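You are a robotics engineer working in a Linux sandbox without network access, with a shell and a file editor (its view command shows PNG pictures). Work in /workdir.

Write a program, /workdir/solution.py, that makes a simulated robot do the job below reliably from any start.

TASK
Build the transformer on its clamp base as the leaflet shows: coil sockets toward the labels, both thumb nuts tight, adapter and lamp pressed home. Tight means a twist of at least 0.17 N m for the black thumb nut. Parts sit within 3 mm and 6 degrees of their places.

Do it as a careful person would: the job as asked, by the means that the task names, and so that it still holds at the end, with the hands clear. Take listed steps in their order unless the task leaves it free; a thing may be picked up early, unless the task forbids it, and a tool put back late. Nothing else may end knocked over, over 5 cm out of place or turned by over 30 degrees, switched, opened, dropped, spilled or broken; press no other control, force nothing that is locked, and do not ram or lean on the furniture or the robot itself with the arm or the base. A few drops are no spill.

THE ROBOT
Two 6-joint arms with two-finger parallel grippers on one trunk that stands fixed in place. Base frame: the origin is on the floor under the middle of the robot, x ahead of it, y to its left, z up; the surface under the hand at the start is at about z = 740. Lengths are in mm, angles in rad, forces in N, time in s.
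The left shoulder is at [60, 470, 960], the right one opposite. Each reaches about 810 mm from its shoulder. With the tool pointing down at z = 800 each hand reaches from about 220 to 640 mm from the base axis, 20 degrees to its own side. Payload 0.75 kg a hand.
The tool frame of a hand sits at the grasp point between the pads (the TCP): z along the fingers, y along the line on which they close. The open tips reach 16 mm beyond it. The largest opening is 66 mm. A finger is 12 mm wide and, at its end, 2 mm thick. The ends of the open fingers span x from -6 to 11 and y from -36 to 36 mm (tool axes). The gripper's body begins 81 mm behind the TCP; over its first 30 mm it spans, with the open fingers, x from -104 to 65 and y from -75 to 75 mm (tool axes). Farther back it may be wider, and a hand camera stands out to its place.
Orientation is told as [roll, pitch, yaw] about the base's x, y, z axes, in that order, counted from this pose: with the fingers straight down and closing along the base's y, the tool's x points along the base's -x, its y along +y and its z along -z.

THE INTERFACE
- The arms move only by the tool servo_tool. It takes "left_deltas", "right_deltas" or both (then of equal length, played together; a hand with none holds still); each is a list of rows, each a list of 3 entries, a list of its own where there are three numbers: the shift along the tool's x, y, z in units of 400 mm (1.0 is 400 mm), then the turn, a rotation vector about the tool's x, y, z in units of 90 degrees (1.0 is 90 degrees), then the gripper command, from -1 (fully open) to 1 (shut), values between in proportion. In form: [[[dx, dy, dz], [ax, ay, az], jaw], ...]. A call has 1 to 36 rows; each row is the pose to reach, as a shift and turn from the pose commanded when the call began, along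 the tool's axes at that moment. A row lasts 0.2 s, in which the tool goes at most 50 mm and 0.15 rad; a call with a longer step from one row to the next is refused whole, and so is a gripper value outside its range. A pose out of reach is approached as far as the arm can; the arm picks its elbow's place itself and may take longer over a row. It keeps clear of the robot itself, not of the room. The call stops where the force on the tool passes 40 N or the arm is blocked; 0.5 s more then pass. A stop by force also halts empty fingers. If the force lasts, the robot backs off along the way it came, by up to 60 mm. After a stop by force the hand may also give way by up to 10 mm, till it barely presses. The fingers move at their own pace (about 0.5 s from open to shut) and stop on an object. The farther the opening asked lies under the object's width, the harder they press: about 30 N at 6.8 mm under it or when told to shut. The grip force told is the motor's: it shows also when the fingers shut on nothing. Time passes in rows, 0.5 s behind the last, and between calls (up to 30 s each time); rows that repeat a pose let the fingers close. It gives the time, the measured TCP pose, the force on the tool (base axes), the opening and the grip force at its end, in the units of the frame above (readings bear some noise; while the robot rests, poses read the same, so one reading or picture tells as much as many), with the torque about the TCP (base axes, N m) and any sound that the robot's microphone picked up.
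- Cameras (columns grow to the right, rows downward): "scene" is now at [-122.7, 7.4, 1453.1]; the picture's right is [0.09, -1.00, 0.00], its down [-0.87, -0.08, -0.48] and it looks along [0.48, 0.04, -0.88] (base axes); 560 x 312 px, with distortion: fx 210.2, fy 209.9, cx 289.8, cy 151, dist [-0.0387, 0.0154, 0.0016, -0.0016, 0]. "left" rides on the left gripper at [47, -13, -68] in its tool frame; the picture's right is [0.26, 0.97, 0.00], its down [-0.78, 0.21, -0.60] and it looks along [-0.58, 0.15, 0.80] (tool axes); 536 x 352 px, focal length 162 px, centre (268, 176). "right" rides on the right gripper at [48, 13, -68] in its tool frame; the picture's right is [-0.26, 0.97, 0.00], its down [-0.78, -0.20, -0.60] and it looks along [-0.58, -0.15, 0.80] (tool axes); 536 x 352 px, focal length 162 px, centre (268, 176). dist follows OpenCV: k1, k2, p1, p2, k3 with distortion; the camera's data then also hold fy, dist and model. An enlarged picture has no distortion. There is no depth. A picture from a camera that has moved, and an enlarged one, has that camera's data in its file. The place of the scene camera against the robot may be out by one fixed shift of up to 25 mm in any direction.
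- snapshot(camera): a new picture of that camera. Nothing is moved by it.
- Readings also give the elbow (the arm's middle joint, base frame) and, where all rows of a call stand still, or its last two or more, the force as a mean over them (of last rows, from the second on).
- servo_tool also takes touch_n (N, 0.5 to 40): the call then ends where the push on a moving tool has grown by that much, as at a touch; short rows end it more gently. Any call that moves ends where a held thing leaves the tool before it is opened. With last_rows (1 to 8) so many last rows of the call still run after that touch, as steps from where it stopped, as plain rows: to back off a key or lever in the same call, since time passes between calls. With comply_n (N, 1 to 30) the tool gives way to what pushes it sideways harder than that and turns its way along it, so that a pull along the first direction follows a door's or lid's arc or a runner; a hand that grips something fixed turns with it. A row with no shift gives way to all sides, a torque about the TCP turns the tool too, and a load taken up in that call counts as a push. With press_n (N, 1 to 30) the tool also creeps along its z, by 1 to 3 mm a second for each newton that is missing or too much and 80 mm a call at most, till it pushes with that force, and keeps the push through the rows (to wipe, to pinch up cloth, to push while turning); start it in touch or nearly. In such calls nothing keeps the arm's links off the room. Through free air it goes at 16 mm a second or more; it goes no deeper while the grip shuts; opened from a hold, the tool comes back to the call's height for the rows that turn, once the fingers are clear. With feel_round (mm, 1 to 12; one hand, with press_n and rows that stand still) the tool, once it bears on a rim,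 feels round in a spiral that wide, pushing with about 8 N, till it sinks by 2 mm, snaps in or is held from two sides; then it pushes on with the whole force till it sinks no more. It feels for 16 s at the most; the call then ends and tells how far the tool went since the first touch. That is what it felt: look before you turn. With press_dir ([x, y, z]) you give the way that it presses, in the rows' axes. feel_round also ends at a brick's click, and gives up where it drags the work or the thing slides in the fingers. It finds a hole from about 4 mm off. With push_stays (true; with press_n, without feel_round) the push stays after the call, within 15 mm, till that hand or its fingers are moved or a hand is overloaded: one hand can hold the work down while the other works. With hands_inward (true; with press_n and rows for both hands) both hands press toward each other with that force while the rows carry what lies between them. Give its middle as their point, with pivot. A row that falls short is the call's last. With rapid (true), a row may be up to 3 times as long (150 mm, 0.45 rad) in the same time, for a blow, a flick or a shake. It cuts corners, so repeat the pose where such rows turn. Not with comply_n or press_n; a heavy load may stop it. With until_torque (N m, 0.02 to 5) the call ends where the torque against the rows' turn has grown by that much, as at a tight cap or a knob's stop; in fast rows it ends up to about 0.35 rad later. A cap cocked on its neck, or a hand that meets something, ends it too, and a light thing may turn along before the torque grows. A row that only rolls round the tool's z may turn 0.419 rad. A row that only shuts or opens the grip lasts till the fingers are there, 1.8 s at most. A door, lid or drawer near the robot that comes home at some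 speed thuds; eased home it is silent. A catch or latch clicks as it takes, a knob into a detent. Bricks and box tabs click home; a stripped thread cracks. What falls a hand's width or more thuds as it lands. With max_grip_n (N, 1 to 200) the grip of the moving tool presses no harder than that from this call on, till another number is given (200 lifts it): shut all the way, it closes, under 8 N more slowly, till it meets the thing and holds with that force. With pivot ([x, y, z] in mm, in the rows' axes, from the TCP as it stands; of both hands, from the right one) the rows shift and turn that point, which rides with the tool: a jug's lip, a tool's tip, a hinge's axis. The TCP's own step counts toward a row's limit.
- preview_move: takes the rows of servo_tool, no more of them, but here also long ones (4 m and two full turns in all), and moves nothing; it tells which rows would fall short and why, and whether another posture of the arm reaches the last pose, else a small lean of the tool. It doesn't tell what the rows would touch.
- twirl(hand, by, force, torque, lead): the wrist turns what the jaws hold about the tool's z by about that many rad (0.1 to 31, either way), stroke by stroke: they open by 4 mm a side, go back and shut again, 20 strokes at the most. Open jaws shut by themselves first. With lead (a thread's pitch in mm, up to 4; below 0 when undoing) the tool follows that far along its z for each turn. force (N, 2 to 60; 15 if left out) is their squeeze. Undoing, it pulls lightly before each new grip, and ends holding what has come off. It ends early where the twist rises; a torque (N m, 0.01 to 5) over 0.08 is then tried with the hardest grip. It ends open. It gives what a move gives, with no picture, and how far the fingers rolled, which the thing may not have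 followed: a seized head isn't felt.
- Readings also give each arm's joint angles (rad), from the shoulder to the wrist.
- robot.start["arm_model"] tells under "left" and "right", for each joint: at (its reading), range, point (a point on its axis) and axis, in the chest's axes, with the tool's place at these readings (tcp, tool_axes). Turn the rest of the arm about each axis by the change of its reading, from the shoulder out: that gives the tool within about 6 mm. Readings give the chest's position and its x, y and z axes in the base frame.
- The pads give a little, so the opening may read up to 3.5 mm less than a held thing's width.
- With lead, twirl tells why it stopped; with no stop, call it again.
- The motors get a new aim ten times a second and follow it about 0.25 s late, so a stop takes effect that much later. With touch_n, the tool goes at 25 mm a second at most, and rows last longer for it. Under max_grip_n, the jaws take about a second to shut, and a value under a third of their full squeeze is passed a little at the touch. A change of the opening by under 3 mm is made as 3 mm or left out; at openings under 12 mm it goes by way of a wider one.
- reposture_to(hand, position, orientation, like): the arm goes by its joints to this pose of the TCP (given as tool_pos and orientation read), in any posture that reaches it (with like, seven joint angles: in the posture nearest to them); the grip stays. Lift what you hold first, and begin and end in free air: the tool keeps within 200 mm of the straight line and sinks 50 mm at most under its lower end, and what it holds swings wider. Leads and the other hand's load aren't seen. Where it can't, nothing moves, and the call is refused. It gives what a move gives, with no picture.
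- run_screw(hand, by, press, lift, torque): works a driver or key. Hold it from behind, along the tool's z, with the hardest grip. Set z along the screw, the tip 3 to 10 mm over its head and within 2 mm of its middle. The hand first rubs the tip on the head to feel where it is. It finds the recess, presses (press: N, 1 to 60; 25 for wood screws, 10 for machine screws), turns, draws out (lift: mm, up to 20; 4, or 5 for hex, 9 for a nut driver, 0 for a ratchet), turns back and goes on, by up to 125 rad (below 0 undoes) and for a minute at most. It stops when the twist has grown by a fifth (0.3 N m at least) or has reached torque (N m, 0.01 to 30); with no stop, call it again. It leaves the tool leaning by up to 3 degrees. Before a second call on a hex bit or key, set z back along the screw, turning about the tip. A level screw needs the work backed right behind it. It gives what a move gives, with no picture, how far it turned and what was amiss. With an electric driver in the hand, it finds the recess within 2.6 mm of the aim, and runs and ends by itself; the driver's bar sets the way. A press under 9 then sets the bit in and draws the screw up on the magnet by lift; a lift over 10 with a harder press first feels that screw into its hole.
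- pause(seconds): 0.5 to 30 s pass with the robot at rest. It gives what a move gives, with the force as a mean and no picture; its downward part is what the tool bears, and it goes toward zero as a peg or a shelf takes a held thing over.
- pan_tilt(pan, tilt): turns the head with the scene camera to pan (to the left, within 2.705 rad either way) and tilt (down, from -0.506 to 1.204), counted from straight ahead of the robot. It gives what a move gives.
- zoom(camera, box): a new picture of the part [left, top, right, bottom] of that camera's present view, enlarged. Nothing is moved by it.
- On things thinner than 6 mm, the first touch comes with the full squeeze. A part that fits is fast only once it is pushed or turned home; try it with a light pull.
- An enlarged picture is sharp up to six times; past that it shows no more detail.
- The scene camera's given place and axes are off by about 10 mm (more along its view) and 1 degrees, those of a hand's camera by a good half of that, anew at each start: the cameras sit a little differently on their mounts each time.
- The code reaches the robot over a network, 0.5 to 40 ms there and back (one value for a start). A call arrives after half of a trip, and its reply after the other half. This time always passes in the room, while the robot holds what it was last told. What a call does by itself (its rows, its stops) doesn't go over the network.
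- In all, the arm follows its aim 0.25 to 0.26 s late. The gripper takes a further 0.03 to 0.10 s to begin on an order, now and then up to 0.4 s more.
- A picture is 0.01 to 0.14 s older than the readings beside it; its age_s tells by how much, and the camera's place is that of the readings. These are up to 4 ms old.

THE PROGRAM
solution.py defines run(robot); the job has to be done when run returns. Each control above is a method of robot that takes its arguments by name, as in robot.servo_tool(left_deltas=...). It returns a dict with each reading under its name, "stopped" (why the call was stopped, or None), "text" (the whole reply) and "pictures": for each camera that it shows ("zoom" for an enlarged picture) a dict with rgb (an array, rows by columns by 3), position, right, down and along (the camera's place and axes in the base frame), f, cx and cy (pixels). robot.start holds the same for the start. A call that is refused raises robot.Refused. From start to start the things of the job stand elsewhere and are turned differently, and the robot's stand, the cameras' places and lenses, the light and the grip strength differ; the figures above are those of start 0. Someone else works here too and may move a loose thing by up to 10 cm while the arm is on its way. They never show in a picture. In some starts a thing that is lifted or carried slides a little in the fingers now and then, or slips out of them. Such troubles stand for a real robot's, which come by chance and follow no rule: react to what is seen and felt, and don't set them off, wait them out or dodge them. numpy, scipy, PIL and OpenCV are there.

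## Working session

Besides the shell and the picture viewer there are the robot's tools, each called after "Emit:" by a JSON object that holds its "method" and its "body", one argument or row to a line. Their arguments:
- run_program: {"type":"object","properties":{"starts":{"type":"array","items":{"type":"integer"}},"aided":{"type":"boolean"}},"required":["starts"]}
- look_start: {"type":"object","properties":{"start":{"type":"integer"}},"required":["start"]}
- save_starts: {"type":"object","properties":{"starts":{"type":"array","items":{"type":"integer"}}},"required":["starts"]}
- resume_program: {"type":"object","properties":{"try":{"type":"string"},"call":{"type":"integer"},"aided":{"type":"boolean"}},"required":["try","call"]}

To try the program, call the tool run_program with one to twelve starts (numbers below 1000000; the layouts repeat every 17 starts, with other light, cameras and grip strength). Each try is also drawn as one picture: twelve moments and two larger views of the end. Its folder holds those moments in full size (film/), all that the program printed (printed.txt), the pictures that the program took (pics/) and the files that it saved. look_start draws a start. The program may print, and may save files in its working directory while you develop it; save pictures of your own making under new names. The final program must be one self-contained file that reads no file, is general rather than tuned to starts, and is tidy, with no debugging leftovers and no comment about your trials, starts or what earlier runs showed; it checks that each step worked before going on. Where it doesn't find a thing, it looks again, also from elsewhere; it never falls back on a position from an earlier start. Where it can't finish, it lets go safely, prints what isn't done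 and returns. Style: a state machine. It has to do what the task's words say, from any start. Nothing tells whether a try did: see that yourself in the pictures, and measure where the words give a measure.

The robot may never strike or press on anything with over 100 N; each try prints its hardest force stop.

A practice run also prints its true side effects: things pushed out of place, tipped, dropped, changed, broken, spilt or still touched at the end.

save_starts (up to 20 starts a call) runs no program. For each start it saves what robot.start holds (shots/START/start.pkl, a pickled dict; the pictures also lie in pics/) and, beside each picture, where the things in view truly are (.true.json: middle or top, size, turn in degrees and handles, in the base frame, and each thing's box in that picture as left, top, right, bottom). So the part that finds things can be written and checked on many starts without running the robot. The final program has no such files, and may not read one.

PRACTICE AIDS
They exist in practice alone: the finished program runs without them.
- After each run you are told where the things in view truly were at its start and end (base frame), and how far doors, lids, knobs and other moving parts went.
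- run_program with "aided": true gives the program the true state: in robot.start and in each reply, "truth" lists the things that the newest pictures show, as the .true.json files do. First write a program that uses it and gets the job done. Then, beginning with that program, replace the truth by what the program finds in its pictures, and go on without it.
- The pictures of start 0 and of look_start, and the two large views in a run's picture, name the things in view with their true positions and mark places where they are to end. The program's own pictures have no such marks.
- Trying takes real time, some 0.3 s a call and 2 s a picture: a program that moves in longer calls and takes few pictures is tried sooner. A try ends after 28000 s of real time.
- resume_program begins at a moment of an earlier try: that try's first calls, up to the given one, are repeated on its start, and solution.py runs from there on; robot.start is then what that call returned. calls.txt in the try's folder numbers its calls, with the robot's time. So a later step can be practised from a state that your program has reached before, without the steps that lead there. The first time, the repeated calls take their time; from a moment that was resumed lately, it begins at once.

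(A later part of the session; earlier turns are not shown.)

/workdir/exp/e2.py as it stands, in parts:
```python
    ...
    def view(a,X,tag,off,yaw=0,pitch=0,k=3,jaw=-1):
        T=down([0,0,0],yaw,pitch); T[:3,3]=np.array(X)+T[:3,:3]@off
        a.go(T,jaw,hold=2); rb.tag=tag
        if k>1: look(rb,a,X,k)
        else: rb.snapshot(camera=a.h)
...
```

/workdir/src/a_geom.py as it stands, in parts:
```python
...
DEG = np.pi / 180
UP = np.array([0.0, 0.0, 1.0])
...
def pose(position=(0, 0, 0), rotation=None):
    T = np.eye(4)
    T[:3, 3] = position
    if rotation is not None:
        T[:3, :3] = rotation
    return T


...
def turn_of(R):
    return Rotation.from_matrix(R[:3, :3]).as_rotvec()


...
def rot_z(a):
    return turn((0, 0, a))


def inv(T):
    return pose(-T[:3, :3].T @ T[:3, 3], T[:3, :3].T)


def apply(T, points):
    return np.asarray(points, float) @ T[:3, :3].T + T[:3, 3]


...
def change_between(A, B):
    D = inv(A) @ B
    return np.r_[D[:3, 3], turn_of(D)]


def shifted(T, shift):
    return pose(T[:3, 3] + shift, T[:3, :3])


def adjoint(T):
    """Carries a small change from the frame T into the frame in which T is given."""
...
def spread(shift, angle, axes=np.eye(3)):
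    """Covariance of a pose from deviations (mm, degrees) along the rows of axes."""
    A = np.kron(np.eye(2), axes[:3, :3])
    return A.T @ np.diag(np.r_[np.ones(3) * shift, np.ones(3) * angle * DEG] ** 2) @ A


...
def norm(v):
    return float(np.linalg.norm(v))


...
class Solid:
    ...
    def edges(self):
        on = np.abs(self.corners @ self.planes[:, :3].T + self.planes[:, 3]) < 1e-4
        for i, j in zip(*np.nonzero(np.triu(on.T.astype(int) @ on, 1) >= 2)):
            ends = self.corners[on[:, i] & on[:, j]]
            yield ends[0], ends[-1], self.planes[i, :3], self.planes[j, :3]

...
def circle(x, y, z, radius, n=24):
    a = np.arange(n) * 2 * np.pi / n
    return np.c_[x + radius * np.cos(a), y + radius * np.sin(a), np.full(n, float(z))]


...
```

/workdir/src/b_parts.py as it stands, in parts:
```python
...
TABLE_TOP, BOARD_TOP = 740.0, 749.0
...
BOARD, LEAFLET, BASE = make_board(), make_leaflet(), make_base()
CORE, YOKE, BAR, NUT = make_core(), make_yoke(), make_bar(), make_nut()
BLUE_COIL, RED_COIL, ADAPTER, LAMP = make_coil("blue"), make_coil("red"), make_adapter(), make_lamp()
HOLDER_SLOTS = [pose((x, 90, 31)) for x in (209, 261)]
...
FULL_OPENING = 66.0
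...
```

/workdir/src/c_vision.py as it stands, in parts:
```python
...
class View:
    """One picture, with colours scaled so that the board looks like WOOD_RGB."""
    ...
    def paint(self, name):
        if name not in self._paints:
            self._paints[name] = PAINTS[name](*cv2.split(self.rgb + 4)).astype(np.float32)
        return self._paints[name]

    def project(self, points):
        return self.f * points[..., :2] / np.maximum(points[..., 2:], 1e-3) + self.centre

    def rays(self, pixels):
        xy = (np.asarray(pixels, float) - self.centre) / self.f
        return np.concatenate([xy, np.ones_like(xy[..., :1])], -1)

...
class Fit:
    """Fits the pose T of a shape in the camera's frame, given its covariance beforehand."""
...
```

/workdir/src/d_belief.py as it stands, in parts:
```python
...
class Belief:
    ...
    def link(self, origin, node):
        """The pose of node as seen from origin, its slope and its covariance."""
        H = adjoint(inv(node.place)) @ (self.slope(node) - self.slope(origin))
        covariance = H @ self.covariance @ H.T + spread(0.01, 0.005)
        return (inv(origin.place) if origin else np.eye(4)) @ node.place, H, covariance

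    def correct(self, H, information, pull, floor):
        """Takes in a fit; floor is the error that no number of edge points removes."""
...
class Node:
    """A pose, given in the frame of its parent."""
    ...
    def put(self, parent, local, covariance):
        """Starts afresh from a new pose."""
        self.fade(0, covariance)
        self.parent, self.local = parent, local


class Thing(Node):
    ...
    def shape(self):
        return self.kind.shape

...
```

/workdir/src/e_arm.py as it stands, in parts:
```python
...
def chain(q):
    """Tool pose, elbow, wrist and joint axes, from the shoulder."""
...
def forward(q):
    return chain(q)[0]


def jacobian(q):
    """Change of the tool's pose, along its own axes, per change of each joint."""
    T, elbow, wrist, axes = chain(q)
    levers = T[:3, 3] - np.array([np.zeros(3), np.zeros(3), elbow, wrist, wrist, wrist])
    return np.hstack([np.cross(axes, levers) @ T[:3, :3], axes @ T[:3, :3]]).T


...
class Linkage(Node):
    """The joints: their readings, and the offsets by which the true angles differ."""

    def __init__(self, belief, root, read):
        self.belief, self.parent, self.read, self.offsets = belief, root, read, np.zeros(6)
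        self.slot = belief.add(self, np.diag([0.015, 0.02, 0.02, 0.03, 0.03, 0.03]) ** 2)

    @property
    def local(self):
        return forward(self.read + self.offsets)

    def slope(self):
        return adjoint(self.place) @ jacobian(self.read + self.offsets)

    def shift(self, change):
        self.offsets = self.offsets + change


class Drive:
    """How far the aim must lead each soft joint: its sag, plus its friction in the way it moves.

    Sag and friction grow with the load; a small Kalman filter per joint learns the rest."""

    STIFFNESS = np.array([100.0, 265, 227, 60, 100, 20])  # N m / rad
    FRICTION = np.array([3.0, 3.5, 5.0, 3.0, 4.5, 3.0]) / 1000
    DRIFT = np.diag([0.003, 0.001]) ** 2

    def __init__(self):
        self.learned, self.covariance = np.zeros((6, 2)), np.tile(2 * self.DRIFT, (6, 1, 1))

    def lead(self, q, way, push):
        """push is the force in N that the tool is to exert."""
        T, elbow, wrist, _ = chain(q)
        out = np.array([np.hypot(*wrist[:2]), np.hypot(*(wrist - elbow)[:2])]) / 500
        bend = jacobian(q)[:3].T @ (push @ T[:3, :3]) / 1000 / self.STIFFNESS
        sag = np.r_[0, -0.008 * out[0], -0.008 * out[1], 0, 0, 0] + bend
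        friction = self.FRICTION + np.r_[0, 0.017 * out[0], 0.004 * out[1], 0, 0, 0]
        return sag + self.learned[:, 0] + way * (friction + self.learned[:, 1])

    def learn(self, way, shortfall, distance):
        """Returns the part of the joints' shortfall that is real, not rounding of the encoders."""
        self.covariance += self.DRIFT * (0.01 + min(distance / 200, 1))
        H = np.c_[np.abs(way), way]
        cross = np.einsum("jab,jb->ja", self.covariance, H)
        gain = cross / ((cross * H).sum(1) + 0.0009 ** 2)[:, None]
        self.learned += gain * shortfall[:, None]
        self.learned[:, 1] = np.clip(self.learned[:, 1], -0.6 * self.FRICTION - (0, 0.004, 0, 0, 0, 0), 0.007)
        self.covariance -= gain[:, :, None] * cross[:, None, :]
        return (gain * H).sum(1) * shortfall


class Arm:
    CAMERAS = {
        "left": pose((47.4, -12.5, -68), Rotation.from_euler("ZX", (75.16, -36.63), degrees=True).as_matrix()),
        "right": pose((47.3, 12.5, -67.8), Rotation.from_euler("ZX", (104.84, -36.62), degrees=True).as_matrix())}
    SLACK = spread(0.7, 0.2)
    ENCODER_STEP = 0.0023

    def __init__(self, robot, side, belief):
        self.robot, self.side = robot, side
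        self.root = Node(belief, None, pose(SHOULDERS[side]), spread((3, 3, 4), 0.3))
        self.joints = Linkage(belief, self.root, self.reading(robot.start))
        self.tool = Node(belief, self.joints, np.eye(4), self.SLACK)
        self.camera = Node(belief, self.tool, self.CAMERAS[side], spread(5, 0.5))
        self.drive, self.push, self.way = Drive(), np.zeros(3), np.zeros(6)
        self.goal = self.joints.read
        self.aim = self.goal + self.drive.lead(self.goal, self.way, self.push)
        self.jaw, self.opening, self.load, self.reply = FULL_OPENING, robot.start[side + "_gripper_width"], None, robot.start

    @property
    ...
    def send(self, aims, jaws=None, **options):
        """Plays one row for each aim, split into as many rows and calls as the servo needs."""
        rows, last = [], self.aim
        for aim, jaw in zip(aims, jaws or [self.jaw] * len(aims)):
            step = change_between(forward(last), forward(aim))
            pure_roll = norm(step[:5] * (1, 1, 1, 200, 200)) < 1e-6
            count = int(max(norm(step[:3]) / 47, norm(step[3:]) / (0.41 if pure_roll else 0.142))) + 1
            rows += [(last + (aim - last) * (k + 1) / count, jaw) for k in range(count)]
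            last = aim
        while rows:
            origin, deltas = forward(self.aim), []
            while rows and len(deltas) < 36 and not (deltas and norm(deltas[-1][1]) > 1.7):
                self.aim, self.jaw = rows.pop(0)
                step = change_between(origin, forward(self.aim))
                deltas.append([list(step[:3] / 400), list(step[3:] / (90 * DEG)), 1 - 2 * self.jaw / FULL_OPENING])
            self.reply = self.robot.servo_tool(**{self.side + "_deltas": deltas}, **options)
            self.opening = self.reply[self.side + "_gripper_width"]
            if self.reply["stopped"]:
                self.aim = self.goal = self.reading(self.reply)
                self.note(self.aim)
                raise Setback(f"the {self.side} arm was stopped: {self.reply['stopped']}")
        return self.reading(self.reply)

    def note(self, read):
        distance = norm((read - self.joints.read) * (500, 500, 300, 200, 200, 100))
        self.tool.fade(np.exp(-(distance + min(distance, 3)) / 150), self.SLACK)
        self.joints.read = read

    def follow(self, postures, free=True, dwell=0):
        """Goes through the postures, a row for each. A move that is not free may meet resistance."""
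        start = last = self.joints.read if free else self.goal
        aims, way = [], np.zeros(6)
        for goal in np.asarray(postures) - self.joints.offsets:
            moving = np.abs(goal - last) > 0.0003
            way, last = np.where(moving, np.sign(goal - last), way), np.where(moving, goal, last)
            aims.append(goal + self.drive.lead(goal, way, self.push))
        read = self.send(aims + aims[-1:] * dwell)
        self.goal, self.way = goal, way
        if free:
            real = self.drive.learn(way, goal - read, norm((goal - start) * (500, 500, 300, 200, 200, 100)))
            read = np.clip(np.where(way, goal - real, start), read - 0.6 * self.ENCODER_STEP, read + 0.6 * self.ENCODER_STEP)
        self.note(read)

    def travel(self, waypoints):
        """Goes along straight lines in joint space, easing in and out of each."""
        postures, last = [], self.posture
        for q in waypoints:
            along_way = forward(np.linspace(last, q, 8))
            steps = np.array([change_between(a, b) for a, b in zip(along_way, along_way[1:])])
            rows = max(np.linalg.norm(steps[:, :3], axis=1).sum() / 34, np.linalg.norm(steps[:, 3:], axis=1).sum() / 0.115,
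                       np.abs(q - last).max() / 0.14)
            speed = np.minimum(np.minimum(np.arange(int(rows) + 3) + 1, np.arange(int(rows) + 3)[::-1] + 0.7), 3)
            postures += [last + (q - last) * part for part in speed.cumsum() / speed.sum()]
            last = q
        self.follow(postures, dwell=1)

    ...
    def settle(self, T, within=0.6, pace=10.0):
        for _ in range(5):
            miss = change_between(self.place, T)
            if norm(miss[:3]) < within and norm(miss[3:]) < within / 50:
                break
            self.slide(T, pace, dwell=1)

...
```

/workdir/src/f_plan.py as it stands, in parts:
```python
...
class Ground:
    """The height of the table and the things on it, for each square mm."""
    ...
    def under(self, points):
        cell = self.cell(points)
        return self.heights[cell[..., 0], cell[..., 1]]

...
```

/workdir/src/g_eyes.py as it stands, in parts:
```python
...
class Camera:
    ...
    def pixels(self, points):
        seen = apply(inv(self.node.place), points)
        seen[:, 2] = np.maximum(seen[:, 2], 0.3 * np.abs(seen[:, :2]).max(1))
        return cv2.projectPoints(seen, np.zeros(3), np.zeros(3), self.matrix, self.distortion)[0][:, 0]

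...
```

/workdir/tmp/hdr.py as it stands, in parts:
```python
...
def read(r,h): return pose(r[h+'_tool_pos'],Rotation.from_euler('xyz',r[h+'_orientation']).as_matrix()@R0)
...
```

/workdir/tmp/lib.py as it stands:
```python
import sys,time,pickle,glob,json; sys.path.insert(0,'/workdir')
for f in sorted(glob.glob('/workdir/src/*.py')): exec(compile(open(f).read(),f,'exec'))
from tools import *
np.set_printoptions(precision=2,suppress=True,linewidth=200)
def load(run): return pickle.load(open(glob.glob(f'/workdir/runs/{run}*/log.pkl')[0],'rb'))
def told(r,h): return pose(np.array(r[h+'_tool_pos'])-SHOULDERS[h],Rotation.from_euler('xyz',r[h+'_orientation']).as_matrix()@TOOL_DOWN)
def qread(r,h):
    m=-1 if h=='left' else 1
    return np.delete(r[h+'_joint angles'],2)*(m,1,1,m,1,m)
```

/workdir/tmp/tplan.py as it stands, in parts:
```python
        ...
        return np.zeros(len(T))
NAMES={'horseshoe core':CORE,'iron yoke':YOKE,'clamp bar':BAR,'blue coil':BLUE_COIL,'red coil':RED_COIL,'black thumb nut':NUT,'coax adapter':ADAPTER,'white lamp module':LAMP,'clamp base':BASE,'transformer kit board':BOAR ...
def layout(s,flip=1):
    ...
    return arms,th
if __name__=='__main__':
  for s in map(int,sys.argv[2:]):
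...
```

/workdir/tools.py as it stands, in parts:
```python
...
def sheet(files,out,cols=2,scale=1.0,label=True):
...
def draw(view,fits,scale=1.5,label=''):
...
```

```bash
cd /workdir && python - <<'E'
exec(open('/workdir/tmp/lib.py').read())
R=[dict(r,run=k) for k,run in enumerate(('014_start23','014_start28')) for r in pickle.load(open(f'runs/{run}/rec.pkl','rb'))]
def lev(q):
    T,el,wr,ax=chain(q); O=np.array([np.zeros(3),np.zeros(3),el,wr,wr,wr])
    L=lambda p: (np.cross(p-O,UP)*ax).sum(1)/500
    return L(el),L(wr),L(T[:3,3]),L(0.5*(wr+T[:3,3]))
for j in range(6):
    for name,cols in (('hand',lambda r,l:[r['way'][j],r['way'][j]*abs(l[3][j]),l[3][j],1]),('hand,nofr',lambda r,l:[r['way'][j],l[3][j]]),('all',lambda r,l:[r['way'][j],r['way'][j]*abs(l[3][j]),l[0][j],l[1][j],l[2][j],1])):
        S=[r for r in R if r['way'][j] and abs(r['goal'][j]-r['q0'][j])>0.005]
        A=np.array([cols(r,lev(r['read'])) for r in S]); b=np.array([(r['aim'][j]-r['read'][j])*1000 for r in S])
        x=np.linalg.solve(A.T@A+1e-3*np.eye(A.shape[1]),A.T@b); e=b-A@x
        print(j+1,name,len(S),x.round(1),'res',e.std().round(1),[e[[r['run']==k and r['side']==h for r in S]].mean().round(1) for k,h in((0,'left'),(1,'left'),(1,'right'))] if name=='hand' else '')
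E
```

```text
1 hand 80 [2.8 0.  0.  0.3] res 1.8 [np.float64(0.1), np.float64(0.1), np.float64(-0.2)]
1 hand,nofr 80 [2.8 0. ] res 1.8 
1 all 80 [2.8 0.  0.  0.  0.  0.3] res 1.8 
2 hand 100 [ 6.5 14.4 39.7 11.1] res 5.9 [np.float64(0.8), np.float64(-1.4), np.float64(-0.0)]
2 hand,nofr 100 [18.3 26.6] res 6.6 
2 all 100 [   6.    14.9  175.1 -120.5    0.9  -76.8] res 5.3 
3 hand 126 [ 2.3  8.  16.6  6. ] res 9.6 [np.float64(-2.2), np.float64(3.8), np.float64(-1.7)]
3 hand,nofr 126 [7.  6.5] res 9.7 
3 all 126 [  2.4   7.9   0.  -34.7   7.6 -19.2] res 9.6 
4 hand 59 [ 2.2  8.1 26.6  0.2] res 3.4 [np.float64(0.3), np.float64(0.0), np.float64(-0.4)]
4 hand,nofr 59 [ 2.6 28.8] res 3.4 
4 all 59 [ 2.2  8.  -0.   0.  13.4  0.2] res 3.4 
5 hand 107 [ 3.   4.5 16.9 -2.1] res 5.8 [np.float64(1.0), np.float64(-1.9), np.float64(0.6)]
5 hand,nofr 107 [ 3.2 14.9] res 5.8 
5 all 107 [  3.    5.2 -13.8   0.    9.2   5.3] res 5.7 
6 hand 92 [ 2.5 -0.  -0.   0.2] res 4.2 [np.float64(0.5), np.float64(-0.2), np.float64(-0.5)]
6 hand,nofr 92 [ 2.5 -0. ] res 4.2 
6 all 92 [ 2.5 -0.   3.8  0.  -0.   0.1] res 4.2 
```

```bash
cd /workdir && python - <<'E'
exec(open('/workdir/tmp/lib.py').read())
def lev(q):
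    T,el,wr,ax=chain(q); O=np.array([np.zeros(3),np.zeros(3),el,wr,wr,wr])
    L=lambda p: (np.cross(p-O,UP)*ax).sum(1)/500
    return L(0.5*(wr+T[:3,3]))
f=lambda v:' '.join('%4d'%round(x) for x in v)
for run,h in (('014_start23','left'),('014_start28','left'),('014_start28','right')):
  print(run,h)
  for r in pickle.load(open(f'runs/{run}/rec.pkl','rb')):
    if r['side']!=h or r['kind']=='short': continue
    L=lev(r['read']); e=(r['aim']-r['read'])*1000-r['way']*(np.array([2.8,5,3,2.5,3,2.5])+np.array([0,15,7,6,4,0])*abs(L))
    if r['kind']=='long': print(f(r['read']*100),'|L',f(L[1:5]*100),'|',f(e),end='')
    else: print(' |',f(e))
E
```

```text
014_start23 left
 -50   23  167   31  156  121 |L  -76  -51    6    6 |    0  -20   -4    2    0    4 |    2  -18   -5   -1   -1    3
 -39   16  183  -73   78  -48 |L  -85  -64   -9   -4 |    0  -20   -6    0    1    0 |   -3  -23   -6   -3   -1   -3
 -62   -9  192    9  138 -192 |L  -63  -56    2    2 |    4  -13   -6   -2   -2    1 |    0  -11  -11   -1    3    3
 -73   -6  198   41  124  -83 |L  -65  -57    7    1 |    1  -19   -5    5   -1   -1 |    1  -17   -6   -1    2    4
 -63    5  186   34  138 -128 |L  -69  -54    6    3 |    0  -19   -3    0   -4    2 |   -2  -17    1    5    0   -2
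 -56   39  150   46  169 -199 |L  -83  -49    8    8 |    3  -16  -14    3    5    2 |   -1  -23   -7    4    0    0
 -32   -8  203   12   83 -170 |L  -70  -63    2   -7 |   -1  -14   -9    4    1   -1 |   -2  -14  -11    1    0    1
 -91   41  140   44  158 -285 |L  -89  -54    8    5 |    1  -24   -4    5   -3   -2 |    1  -25   -3    1    0   -2
-101   50  116   26  179   18 |L  -93  -54    5    6 |    0  -20  -11    1    2   -2 |    1  -19  -17   -1    6   -5
 -49   29  143   -1  150 -131 |L  -86  -58    0    1 |   -1  -17  -17    1    6    2 |    3  -19  -14   -1    2    6
 -97   42  127   -7  107 -157 |L -102  -67   -1   -7 |    3  -29   -2    2   -2    1 |    2  -28   -2    2   -6    0
 -78   44  124    0  139 -107 |L  -98  -61    0   -1 |   -1  -26    6   -1  -13    3 |   -2  -36   10   -2  -10    2
014_start28 left
 -66   56  110   14  138 -161 |L -104  -62    3   -2 |    1  -23   -5    0    3    1 |    0  -26   -5   -2   -6   -1
 -73   35  143  -15  109   34 |L  -96  -64   -3   -5 |    2  -26   -6   -5   -4    2 |    0  -25   -8   -3    0   -1
-113   30  140   34  134  -41 |L  -91  -62    6   -2 |    1  -19  -14   -1   -1   -2 |    2  -22   -8    1    0    1
 -89   -4  196   47  133   25 |L  -64  -55    8    3 |   -3  -12  -10    4   -1   -8 |    2   -9  -11    1    0   -2
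 -89   36  149  -38   85   18 |L  -99  -67   -5   -8 |    0  -25   -5   -8    0    7 |   -2  -25   -6    1   -4   -1
 -62    2  197   68   86  -47 |L  -75  -62    9   -3 |    1  -22   -2    4   -1   -4 |   -1  -25   -1    5   -3   -3
 -48  -20  209  -31  114  -61 |L  -59  -60   -5   -2 |   -2  -13   -4   -4   -7    3 |    2  -12   -5    1   -4    4
 -86   51  114    9  186   78 |L  -92  -52    2    7 |   -1  -25   -3    0    0    0 |   -3  -29   -2    3    0   -2
 -72   10  180   43  172  -44 |L  -66  -48    8    9 |    6  -17   -4    7    0   -2 |    6  -14   -8    3    2    3
 -71   74   65    2  188 -161 |L -106  -56    0    3 |    0  -40   18    4  -13   -1 |   -1  -56   46    4  -25    3
 -74    3  189   27  138   79 |L  -67  -54    5    3 |   -1  -18   -1    0   -1    2 |   -2  -20   -1    5   -2   -3
-107   35  145   59  100  -30 |L  -98  -66    9   -5 |    2  -24   -9    3   -1    2 |    2  -30    0    2   -5   -1
014_start28 right
  89  -26  220  -34   94   58 |L  -58  -62   -5   -5 |    2  -10   -9   -8   -4    7 |    0  -12   -6   -7   -3    3
  97   17  183  -86  121  -26 |L  -78  -56  -13    4 |    0  -15   -8   -4    2   -1 |   -2  -21   -8   -2    1   -5
  94   11  185   43   48  -34 |L  -87  -68    4  -11 |   -1  -24   -3    4   -7    2 |   -1  -22   -2   10   -9  -10
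  71   17  160  -16  163   72 |L  -76  -54   -3    5 |    0  -19   -7    1    2    0 |    0  -20   -6    0   -4    2
  50    0  183   -9  127   91 |L  -71  -59   -2   -1 |    1  -21   -4   -3   -7    1 |    0  -21    2   -2  -10    0
  28   17  170   13  145  -62 |L  -76  -54    3    4 |   -2  -21   -1    1   -3   -1 |    2  -23   -2   -1    0    3
  69    0  199  -80   90  -63 |L  -74  -61  -10   -1 |   -1  -20   -4   -2   -6   -5 |    0  -18   -9    1    5   -4
  35   38  132   -9  178 -134 |L  -86  -53   -2    7 |   -2  -22   -6    0    4   -3 |    0  -22   -7    0    0   -2
  33    3  200   68  118   -9 |L  -68  -54   10    3 |    1  -20   -9   -2    1    6 |   -1  -22    0    0   -5    3
 101   19  184  -80   52  276 |L  -89  -66   -6   -6 |    2  -22   -9   11    6  -10 |    0  -17  -11   -4   -1    4
  83   73   79   -1  172  131 |L -107  -58    0    2 |   -1  -33    5    0   -5   -1 |    0  -36    4    3   -7    2
  91   26  145   -4  123   58 |L  -91  -63   -1   -4 |    2  -19  -12   -1    1    1 |   -3  -18   -6    1    2   -4
```

```bash
cd /workdir && cat > tmp/drv.py <<'E'
exec(open('/workdir/tmp/lib.py').read())
from scipy.optimize import minimize
D=[]
for run,h in (('014_start23','left'),('014_start28','left'),('014_start28','right')):
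    S=[];last=None
    for r in pickle.load(open(f'runs/{run}/rec.pkl','rb')):
        if r['side']!=h: continue
        q=r['read']; T,el,wr,ax=chain(q); O=np.array([np.zeros(3),np.zeros(3),el,wr,wr,wr])
        r['L']=(np.cross(0.5*(wr+T[:3,3])-O,UP)*ax).sum(1)/500
        J=jacobian(q); r['J']=J; r['Ji']=np.linalg.inv(J)@np.kron(np.eye(2),T[:3,:3].T)
        st=change_between(forward(last),forward(r['aim'])) if last is not None else np.ones(6)*100
        r['dp'],r['dr']=norm(st[:3]),norm(st[3:]); last=r['aim']; S.append(r)
    D.append(S)
names='f1 f2 f3 f4 f5 f6 g2 g3 g45 s2 s3 s4 s5 c2 c3 sshift srot lshift lever sbias sfr r wshift'.split()
x0=np.array([2.8,5,3,2.5,3,2.5,15,7,5,35,15,25,15,7,2,1.1,2,60,200,2,1.5,1.2,.2])
def run(x,show=False):
    p=dict(zip(names,x)); nll=0; out=[]
    for S in D:
        m=np.zeros(18); P0=np.diag(np.r_[np.full(3,p['sshift']),np.full(3,p['srot']/1000),np.full(6,p['sbias']/1000),np.full(6,p['sfr']/1000)]**2); P=P0.copy()
        for r in S:
            d=r['dp']+abs(p['lever'])*r['dr']; k=np.r_[np.full(6,np.exp(-d/abs(p['lshift']))),np.full(6,np.exp(-d/1000)),np.ones(6)]
            m=m*k; P=P*np.outer(k,k)+P0*(1-k**2)
            L=r['L']; model=(r['way']*(x[:6]+np.array([0,p['g2'],p['g3'],p['g45'],p['g45'],0])*abs(L))+np.array([0,p['s2'],p['s3'],p['s4'],p['s5'],0])*L+[0,p['c2'],p['c3'],0,0,0])/1000
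            mv=r['way']!=0; H=np.c_[r['Ji'],np.eye(6),np.diag(r['way'])][mv]; e=(r['aim']-r['read']-model)[mv]-H@m
            Sg=H@P@H.T+np.eye(mv.sum())*(p['r']/1000)**2+p['wshift']**2*H[:,:3]@H[:,:3].T; Si=np.linalg.inv(Sg); nll+=0.5*(e@Si@e+np.linalg.slogdet(Sg)[1])
            K=P@H.T@Si; m=m+K@e; P=P-K@Sg@K.T
            full=np.zeros(6); full[mv]=e; out.append((r['kind'],norm((r['J']@full)[:3])))
    if show: print({k:np.sqrt(np.mean([v**2 for kk,v in out if kk==k])).round(2) for k in('long','mid','short')})
    return nll
print(run(x0,True)); r=minimize(lambda z:run(z*x0),np.ones(len(x0)),method='L-BFGS-B',options=dict(maxiter=60)); x=r.x*x0
print(run(x,True),{n:round(float(v),2) for n,v in zip(names,x)})
E
python tmp/drv.py
```

```text
{'long': np.float64(1.83), 'mid': np.float64(1.47), 'short': np.float64(1.49)}
-6483.277948567845
{'long': np.float64(1.45), 'mid': np.float64(1.33), 'short': np.float64(1.4)}
-6604.132117956584 {'f1': 2.3, 'f2': 2.89, 'f3': 2.82, 'f4': 2.25, 'f5': 2.98, 'f6': 2.56, 'g2': 17.3, 'g3': 5.61, 'g45': -3.86, 's2': 27.59, 's3': -5.23, 's4': 37.89, 's5': 17.6, 'c2': 1.44, 'c3': -8.84, 'sshift': 0.7, 'srot': 2.01, 'lshift': 28.77, 'lever': 382.69, 'sbias': 0.24, 'sfr': 0.44, 'r': 1.06, 'wshift': -0.17}
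```

```bash
cd /workdir && python - <<'E'
s=open('src/e_arm.py').read()
a=s.index('class Drive:'); b=s.index('class Arm:')
s=s[:a]+'''class Drive:
    """How far the aim must lead each soft joint: its sag, plus its friction in the way it moves.

    A Kalman filter learns the rest: a drift of the tool's pose that changes as the aim moves on,
    and for each joint an offset and more or less friction."""

    STIFFNESS = np.array([100.0, 265, 227, 50, 100, 20])  # N m / rad
    SAG = np.array([0, 26, 9.5, 38, 17.6, 0]) / 1000  # rad, with the hand 500 mm out from the joint
    FRICTION = np.array([2.3, 2.9, 2.8, 2.3, 2.9, 2.6]) / 1000
    LOAD_FRICTION = np.array([0, 17.3, 5.6, 0, 0, 0]) / 1000
    SCATTER = np.diag(np.repeat([0.7, 0.002, 0.001, 0.0007], [3, 3, 6, 6]) ** 2)
    MEMORY = np.repeat([30.0, 1000, 1e5], 6)  # mm

    def __init__(self):
        self.learned, self.covariance = np.zeros(18), self.SCATTER.copy()

    def slope(self, q, way):
        to_tool = np.kron(np.eye(2), forward(q)[:3, :3].T)
        return np.c_[np.linalg.solve(jacobian(q), to_tool), np.eye(6), np.diag(way)]

    def lead(self, q, way, push, weight):
        """push is the force that the tool is to exert and weight what it carries, in N."""
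        T, elbow, wrist, axes = chain(q)
        joints = np.array([np.zeros(3), np.zeros(3), elbow, wrist, wrist, wrist])
        lever = (np.cross((wrist + T[:3, 3]) / 2 - joints, UP) * axes).sum(1) / 500
        bend = jacobian(q)[:3].T @ ((push + weight * UP) @ T[:3, :3]) / 1000 / self.STIFFNESS
        friction = self.FRICTION + self.LOAD_FRICTION * np.abs(lever) * (1 + weight / 25)
        return self.SAG * lever + bend + way * friction + self.slope(q, way) @ self.learned

    def forget(self, distance):
        kept = np.exp(-distance / self.MEMORY)
        self.learned *= kept
        self.covariance = self.covariance * np.outer(kept, kept) + self.SCATTER * (1 - kept ** 2)

    def learn(self, q, way, moved, shortfall):
        """Returns the part of the joints' shortfall that is real, not rounding of the encoders."""
        H = self.slope(q, way) * moved[:, None]
        cross = self.covariance @ H.T
        gain = cross @ np.linalg.inv(H @ cross + 0.001 ** 2 * np.eye(6))
        self.learned += gain @ shortfall
        self.covariance -= gain @ cross.T
        return H @ gain @ shortfall


'''+s[b:]
a=s.index('    def follow(self'); b=s.index('    def travel(self')
s=s[:a]+'''    def aim_for(self, goal, way):
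        return goal + self.drive.lead(goal, way, self.push, self.load.kind.weight if self.load else 0)

    def follow(self, postures, free=True, dwell=0):
        """Goes through the postures, a row for each. A move that is not free may meet resistance."""
        start = last = self.joints.read if free else self.goal
        rows, way = [], self.way
        for goal in np.asarray(postures) - self.joints.offsets:
            moving = np.abs(goal - last) > 0.0003
            way, last = np.where(moving, np.sign(goal - last), way), np.where(moving, goal, last)
            rows.append((goal, way))
        step = change_between(forward(self.aim), forward(self.aim_for(goal, way)))
        self.drive.forget(norm(step[:3]) + 380 * norm(step[3:]) + 0.5)
        read = self.send([self.aim_for(*row) for row in rows + rows[-1:] * dwell])
        self.goal, self.way = goal, way
        if free:
            moved = last != start
            real = self.drive.learn(goal, way, moved, goal - read)
            read = np.clip(np.where(moved, goal - real, start), read - self.ROUNDING, read + self.ROUNDING)
        self.note(read)

'''+s[b:]
s=s.replace("ENCODER_STEP = 0.0023","ROUNDING = 0.0014  # of the joint readings")
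s=s.replace("self.drive.lead(self.goal, self.way, self.push)","@@").replace("self.goal + @@","self.aim_for(self.goal, self.way)")
s=s.replace("read - 0.6 * self.ENCODER_STEP, read + 0.6 * self.ENCODER_STEP","read - self.ROUNDING, read + self.ROUNDING")
s=s.replace('''        self.goal = self.joints.read
        self.aim = self.aim_for(self.goal, self.way)
        self.jaw, self.opening, self.load, self.reply = FULL_OPENING, robot.start[side + "_gripper_width"], None, robot.start
''','''        self.aim = self.goal = self.joints.read
        self.jaw, self.load, self.reply = FULL_OPENING, None, robot.start
''').replace('''    @property
    def posture(self):''','''    @property
    def opening(self):
        return self.reply[self.side + "_gripper_width"]

    @property
    def posture(self):''').replace('''            self.opening = self.reply[self.side + "_gripper_width"]
''','')
open('src/e_arm.py','w').write(s)
E
grep -n "@@" src/e_arm.py; cat > tmp/pan.py <<'E'
exec(open('/workdir/tmp/lib.py').read())
PANOS=sorted(glob.glob('/workdir/runs/01[023]_*/pano.pkl'),key=lambda f:int(f.split('start')[1].split('/')[0])%17)
def pano(k):
    d=pickle.load(open(PANOS[k],'rb')); T=d['told']
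    v=View(dict(rgb=d['rgb'],f=d['f'],cx=d['centre'][0]+.5,cy=d['centre'][1]+.5,position=T[:3,3],right=T[:3,0],down=T[:3,1],along=T[:3,2]),d['gain'])
    v.rgb=(d['rgb']*d['gain']).astype(np.float32); return v,d['truth']
E
rm -f tmp/a.png; python - <<'E'
exec(open('/workdir/tmp/pan.py').read())
ims=[]
for k in (5,8,10,11,14,15):
    v,t=pano(k); ims.append(np.clip(v.rgb[:600,150:1400],0,255).astype(np.uint8)[...,::-1])
sheet(ims,'tmp/a.png',2,0.75)
E
```

```text
(no output)
```

View /workdir/tmp/a.png

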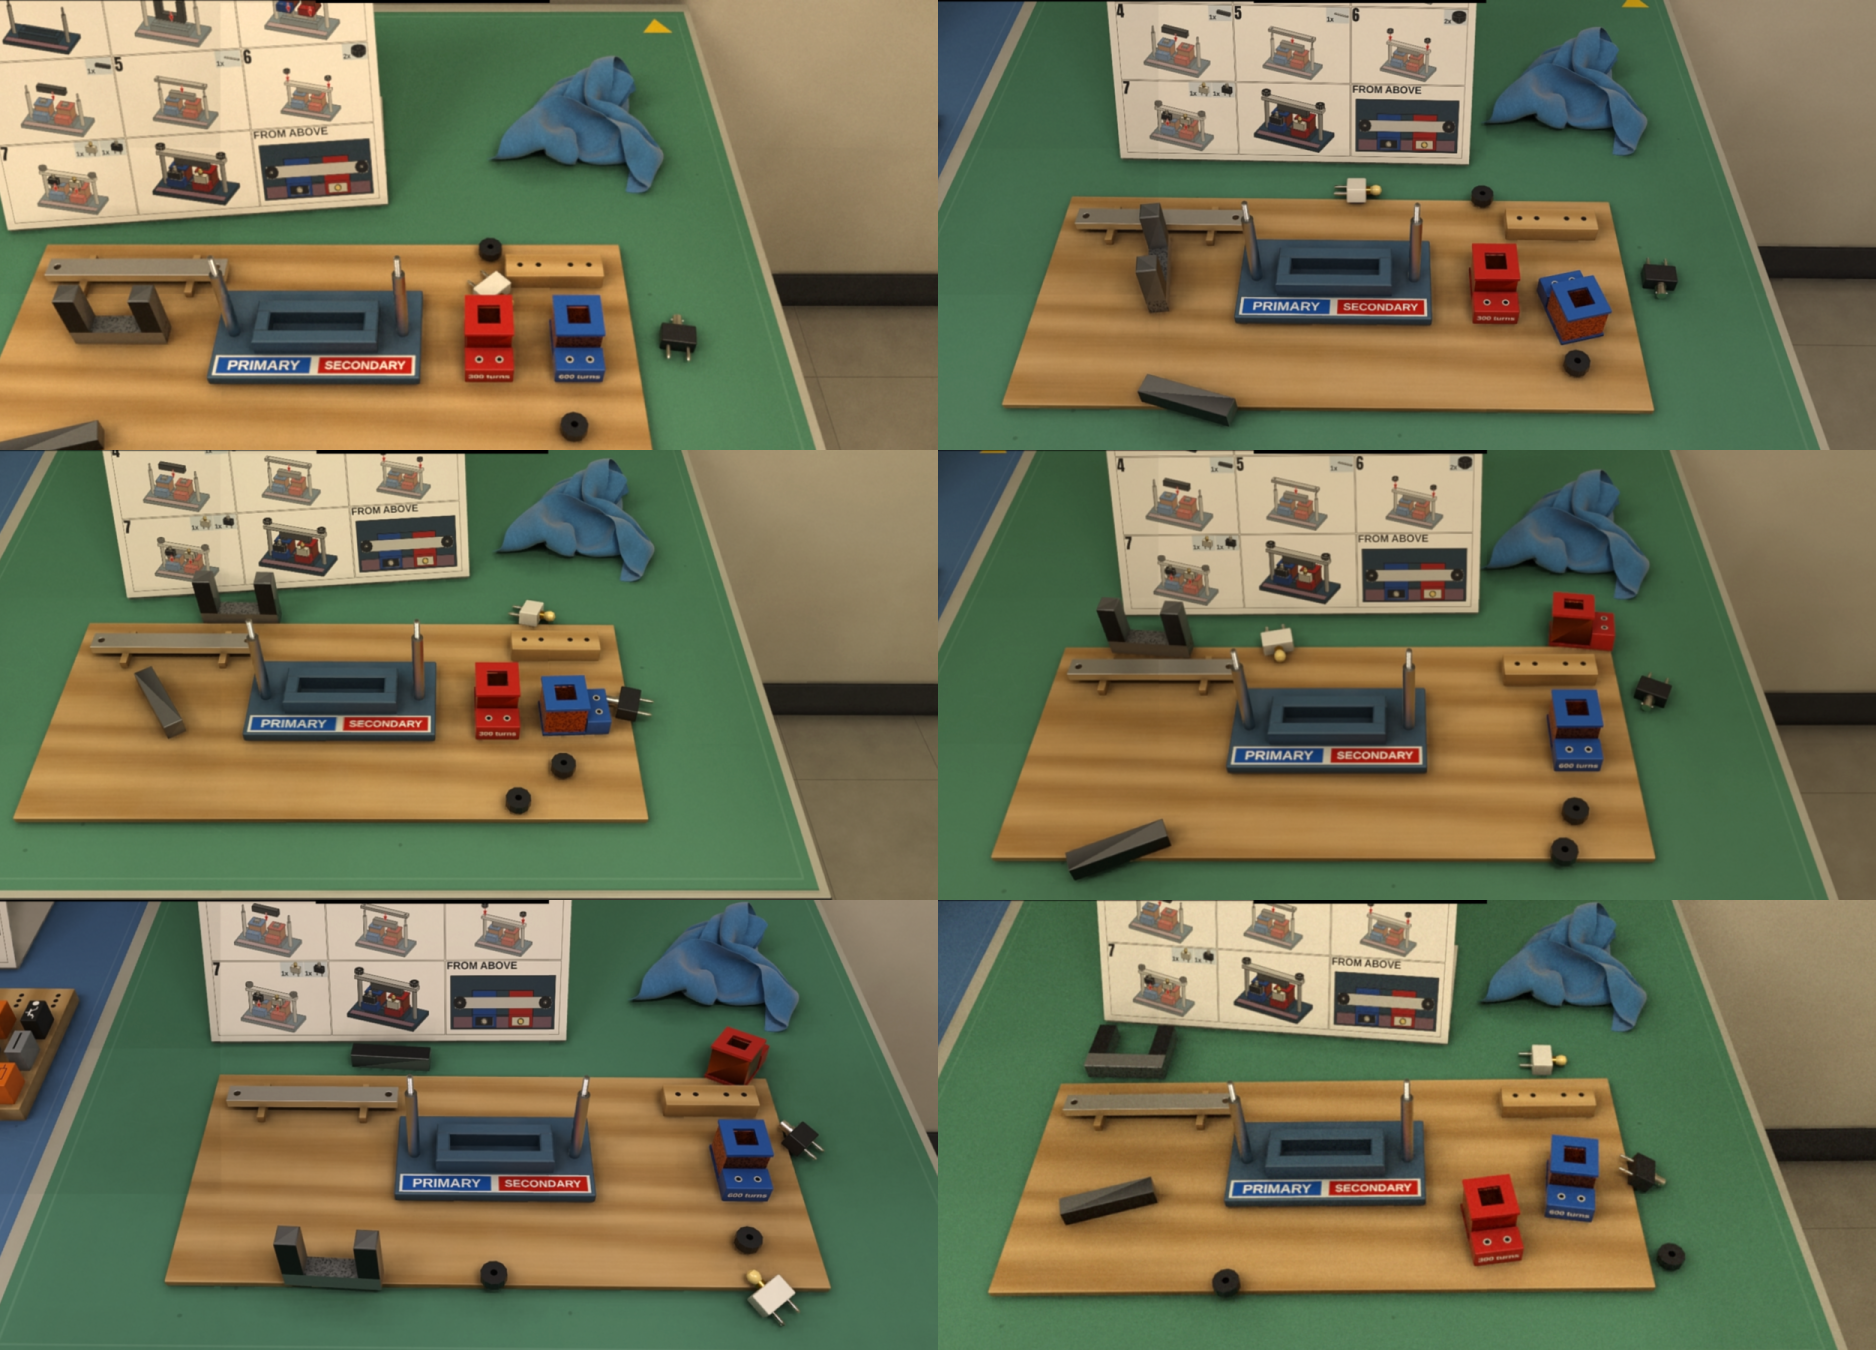

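```bash
cd /workdir && cat > src/h_search.py <<'E'


# ---------------------------------------------------------------------------
# Finding a thing anywhere in a view
# ---------------------------------------------------------------------------

LYING = (2.5, 2.5, 0.4), (0.5, 0.5, 8)  # how well a found pose is known, in mm and degrees
LEANING = (2.5, 2.5, 1.5), (4, 4, 8)


@functools.lru_cache
def lying_turns(kind):
    """The different turns in which a thing can lie, each with a cost for being unusual."""
    turns = {}
    for (rank, rest), k in itertools.product(enumerate(kind.rests), range(36)):
        R = rot_z(k * 10 * DEG) @ rest
        turns.setdefault(max(tuple((R @ twin).round(2).ravel() + 0.0) for twin in kind.twins), (R, 0.03 * min(rank, 2)))
    return list(turns.values())


def fill(image, pixels, value):
    hull = cv2.convexHull((pixels.clip(-2e4, 2e4) * 16).astype(np.int32))
    cv2.fillConvexPoly(image, hull, value, cv2.LINE_8, 4)


class Search:
    """Matches a kind's silhouettes to the colours that nothing known explains, then fits its edges."""

    def __init__(self, view, eye, kind, ground, blockers):
        self.view, self.eye, self.kind, self.ground, self.blockers = view, eye, kind, ground, blockers
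        wood, mat = view.paint("wood"), view.paint("mat")
        bare = mat if kind is BOARD else np.maximum(wood, mat)
        colour = np.max([view.paint(name) for name in kind.colours], 0)
        self.unexplained = np.ones_like(mat)
        for shape, place, _ in blockers:
            for solid in shape.solids:
                seen = apply(place, solid.corners)
                if seen[:, 2].max() > 10:
                    fill(self.unexplained, view.project(seen), 0)
        self.unexplained = cv2.erode(self.unexplained, np.ones((3, 3), np.uint8))
        self.merits = cv2.merge([1.5 * colour - 0.5 - 0.5 * bare, 0.6 - 1.2 * bare, -colour]) * self.unexplained[..., None]
        self.colour = colour * self.unexplained * self._table(np.maximum(wood, mat))

    @staticmethod
    def _table(bare):
        """Which pixels lie within the outline of the mat and the board."""
        count, labels, stats, _ = cv2.connectedComponentsWithStats((cv2.blur(bare, (9, 9)) > 0.6).astype(np.uint8))
        table = np.zeros_like(bare)
        if count > 1:
            large = 1 + np.flatnonzero(stats[1:, 4] > 0.1 * stats[1:, 4].max())
            fill(table, np.argwhere(np.isin(labels, large))[:, ::-1], 1)
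        return table

    def point(self, pixel, height):
        """Where the line of sight through a pixel reaches a height."""
        ray = self.eye[:3, :3] @ self.view.rays(pixel)
        return self.eye[:3, 3] + ray * (height - self.eye[2, 3]) / min(ray[2], -0.05)

    def pixels_per_mm(self, point):
        return self.view.f / norm(point - self.eye[:3, 3])

    def seeds(self, count):
        """Pixels in the middle of patches of the right colour and about the right size."""
        height = BOARD_TOP + np.ptp(self.kind.shape.corners, axis=0).min() / 2
        size = np.sqrt(np.sort(np.ptp(self.kind.shape.corners, axis=0))[1:].prod())
        shrink = max(size * self.pixels_per_mm(self.point(self.view.size / 2, height)) / 16, 1)
        small = cv2.resize(self.colour, None, fx=1 / shrink, fy=1 / shrink, interpolation=cv2.INTER_AREA)
        blurred = [cv2.GaussianBlur(small, (0, 0), sigma, borderType=cv2.BORDER_CONSTANT) for sigma in (4, 12)]
        response, found = blurred[0] - 0.8 * blurred[1], []
        while len(found) < count and response.max() > 0.05:
            cell = np.unravel_index(response.argmax(), response.shape)[::-1]
            cv2.circle(response, cell, 11, 0, -1)
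            pixel = (np.array(cell) + 0.5) * shrink - 0.5
            x, y, _ = self.point(pixel, height)
            if 170 < x < (1100 if self.kind is LEAFLET else 780) and abs(y) < 500:
                found.append(pixel)
        return found

    def lying(self, pixel, R, floor):
        """The pose with the turn R whose middle is seen at the pixel."""
        middle = R @ self.kind.shape.middle
        return pose(self.point(pixel, floor + middle[2] - (self.kind.skin @ R[2]).min()) - middle, R)

    def match(self, poses, reach):
        """For poses near each other: their best merits, and where their middles are then seen."""
        shape, back = self.kind.shape, inv(self.eye)
        middle = apply(poses[0], shape.middle)
        scale = min(30 / (shape.radius * self.pixels_per_mm(middle)), 1)
        half, reach = 44, int(30 * reach)
        centre = self.view.project(apply(back, middle))
        levels = int(np.log2(1 / scale))
        merits = self.merits[::2 ** levels, ::2 ** levels]
        warp = np.c_[scale * 2 ** levels * np.eye(2), half + reach - scale * centre]
        patch = cv2.warpAffine(merits, warp, (2 * (half + reach) + 1,) * 2)
        for T in poses:
            seen = back @ T
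            origin = self.view.project(apply(seen, shape.middle))
            stamp = np.zeros((2 * half + 1, 2 * half + 1, 3), np.float32)
            for solid in sorted(shape.solids, key=lambda s: -norm(apply(seen, s.middle))):
                trim = solid.paint in ("steel", "bulb") and self.kind is not BAR
                fill(stamp, (self.view.project(apply(seen, solid.corners)) - origin) * scale + half, (1 - trim, trim, 0))
            whole = stamp.sum(2)
            stamp[..., 2] = cv2.dilate(whole, np.ones((7, 7), np.uint8)) - whole
            _, merit, _, at = cv2.minMaxLoc(cv2.matchTemplate(patch, stamp, cv2.TM_CCORR))
            yield merit / max(whole.sum(), 1), centre + (np.array(at) - reach) / scale

    def rest(self, pixel, R):
        """Where a thing seen at the pixel with about the turn R rests, and how well that is known."""
        T = self.lying(pixel, R, BOARD_TOP)
        for _ in range(3):
            T, flat = self.ground.settle(self.kind, pose(T[:3, 3], R))
            middle = apply(T, self.kind.shape.middle)
            T = shifted(T, self.point(pixel, middle[2]) - middle)
        shift, angle = LYING if flat else LEANING
        return T, spread(np.array(shift) * (1, 1, 0) * max(self.kind.shape.radius / 40, 1) + np.array(shift) * UP, angle, T)

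    def best(self, camera_doubt, favourites=()):
        """The best (rating, pose, covariance) of all; favourites are (pose, covariance) to try as well."""
        turns, guesses = lying_turns(self.kind), []
        for seed in self.seeds(6):
            floor = float(self.ground.under(self.point(seed, BOARD_TOP)))
            matches = self.match([self.lying(seed, R, min(floor, BOARD_TOP)) for R, _ in turns], 0.8)
            guesses += [(merit - cost, pixel, R, cost) for (merit, pixel), (R, cost) in zip(matches, turns)]
        guesses.sort(key=lambda guess: -guess[0])
        tries, results = [(T, covariance, 0) for T, covariance in favourites], [(0, None, None)]
        for merit, pixel, R, cost in guesses:
            if merit < max(guesses[0][0] - 0.25, 0.1) or len(tries) >= 7:
                break
            T = self.lying(pixel, R, BOARD_TOP)
            if not any(same_place(self.kind, T, other, 0.6 * self.kind.shape.radius, 35) for other, _, _ in tries[len(favourites):]):
                tries.append((*self.rest(pixel, R), cost))
        for T, covariance, cost in tries:
            seen = inv(self.eye) @ T
            across = adjoint(inv(seen))
            fit = Fit(self.view, self.kind.shape, seen, covariance + across @ camera_doubt @ across.T, self.blockers)
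            if fit.count > 12:
                merit, _ = next(self.match([self.eye @ fit.T], 0))
                results.append((merit + fit.support * min(fit.visible + 0.4, 1) - cost, T, covariance, fit))
        return max(results, key=lambda result: result[0])


def mismatch(kind, T, goal):
    """By how many mm and degrees the pose T misses goal, or a twin of goal."""
    angle = min(norm(turn_of(T[:3, :3].T @ goal[:3, :3] @ twin)) for twin in kind.twins)
    return norm(apply(T, kind.shape.middle) - apply(goal, kind.shape.middle)), angle / DEG


def same_place(kind, T, other, distance, angle):
    return bool((np.array(mismatch(kind, T, other)) < (distance, angle)).all())
E
cat > tmp/tdet.py <<'E'
exec(open('/workdir/tmp/pan.py').read())
KINDS=[('transformer kit board',BOARD),('transformer leaflet',LEAFLET),('clamp base',BASE),('red coil',RED_COIL),('blue coil',BLUE_COIL),('clamp bar',BAR),('horseshoe core',CORE),('iron yoke',YOKE),('white lamp module',LAMP),('coax adapter',ADAPTER),('black thumb nut',NUT),('black thumb nut',NUT)]
FLOOR=spread(0.2,0.2)
def detect(k):
    v,truth=pano(k); B=Belief(); cam=Node(B,None,v.told,spread(12,1.2)); known=[]; fits=[]; out=[]
    for name,kind in KINDS:
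        t0=time.time(); th=Thing(B,name,kind); eye=cam.place
        bl=[(o.shape,inv(eye)@o.place,1.0) for o in known if o.kind is not BOARD]
        S=Search(v,eye,kind,Ground([o for o in known if o.kind is not LEAFLET]),bl)
        fav=[(known[0].place@s,spread(1,1)) for s in HOLDER_SLOTS] if kind in(ADAPTER,LAMP) else []
        r=S.best(B.link(None,cam)[2] if kind is BOARD else spread(.5,.05),fav)
        if r[1] is None: out.append((name,0,None,0)); continue
        th.put(None,r[1],r[2]); T,H,C=B.link(cam,th); f=Fit(v,kind.shape,T,C,bl); B.correct(H,f.information,f.pull,FLOOR)
        known.append(th); fits.append(f); out.append((name,r[0],th,f.support))
    base=known[2].place; tb=[t for t in truth if t['name']=='transformer kit board'] or [t for t in json.load(open(f'shots/{k}/pics/000_scene.true.json'))['things'] if t['name']=='transformer kit board']
    E=pose(np.r_[tb[0]['centre'][:2],749],rot_z(-90*DEG)); b=known[0].place
    if b[1,0]>0: b=b@pose(rotation=rot_z(np.pi))
    E=E@inv(b); txt=''
    tt=json.load(open(f'shots/{k}/pics/000_scene.true.json'))['things']
    for name,rate,th,sup in out:
        c=[t for t in tt if t['name']==name]; txt+=f' {name.split()[-1][:3]} {rate:.1f}'
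        if th and c:
            T=E@th.place; m=apply(T,th.shape.middle); t=min(c,key=lambda t:norm(m-t['centre'])); d=norm(m-t['centre'])
            tilt=np.arccos(T[2,2])/DEG
            txt+=f'/{d:.0f}'+(f'!t{tilt:.0f}:{t["tilt"]}' if abs(tilt-t['tilt'])>4 and th.kind is not YOKE else '')
    print(k,txt,flush=True)
    pickle.dump([(th.name,E@th.place) for th in known],open(f'tmp/found{k}.pkl','wb'))
    return v,fits
if __name__=='__main__':
    ims=[]
    for k in map(int,sys.argv[1:]):
        t0=time.time(); v,fits=detect(k); ims.append(draw(v,fits,1.0)[:620,150:1400])
    print(time.time()-t0); sheet(ims,'tmp/a.png',1,1.0)
E
rm -f tmp/a.png; python tmp/tdet.py 5
```

```text
5  boa 1.4/0 lea 1.3/6 bas 1.3/1 coi 1.5/1 coi 1.2/1 bar 1.0/1 cor 0.0 yok 1.3/1 mod 1.0/1 ada 1.3/1 nut 0.8/1 nut 0.7/1
17.293527841567993
```

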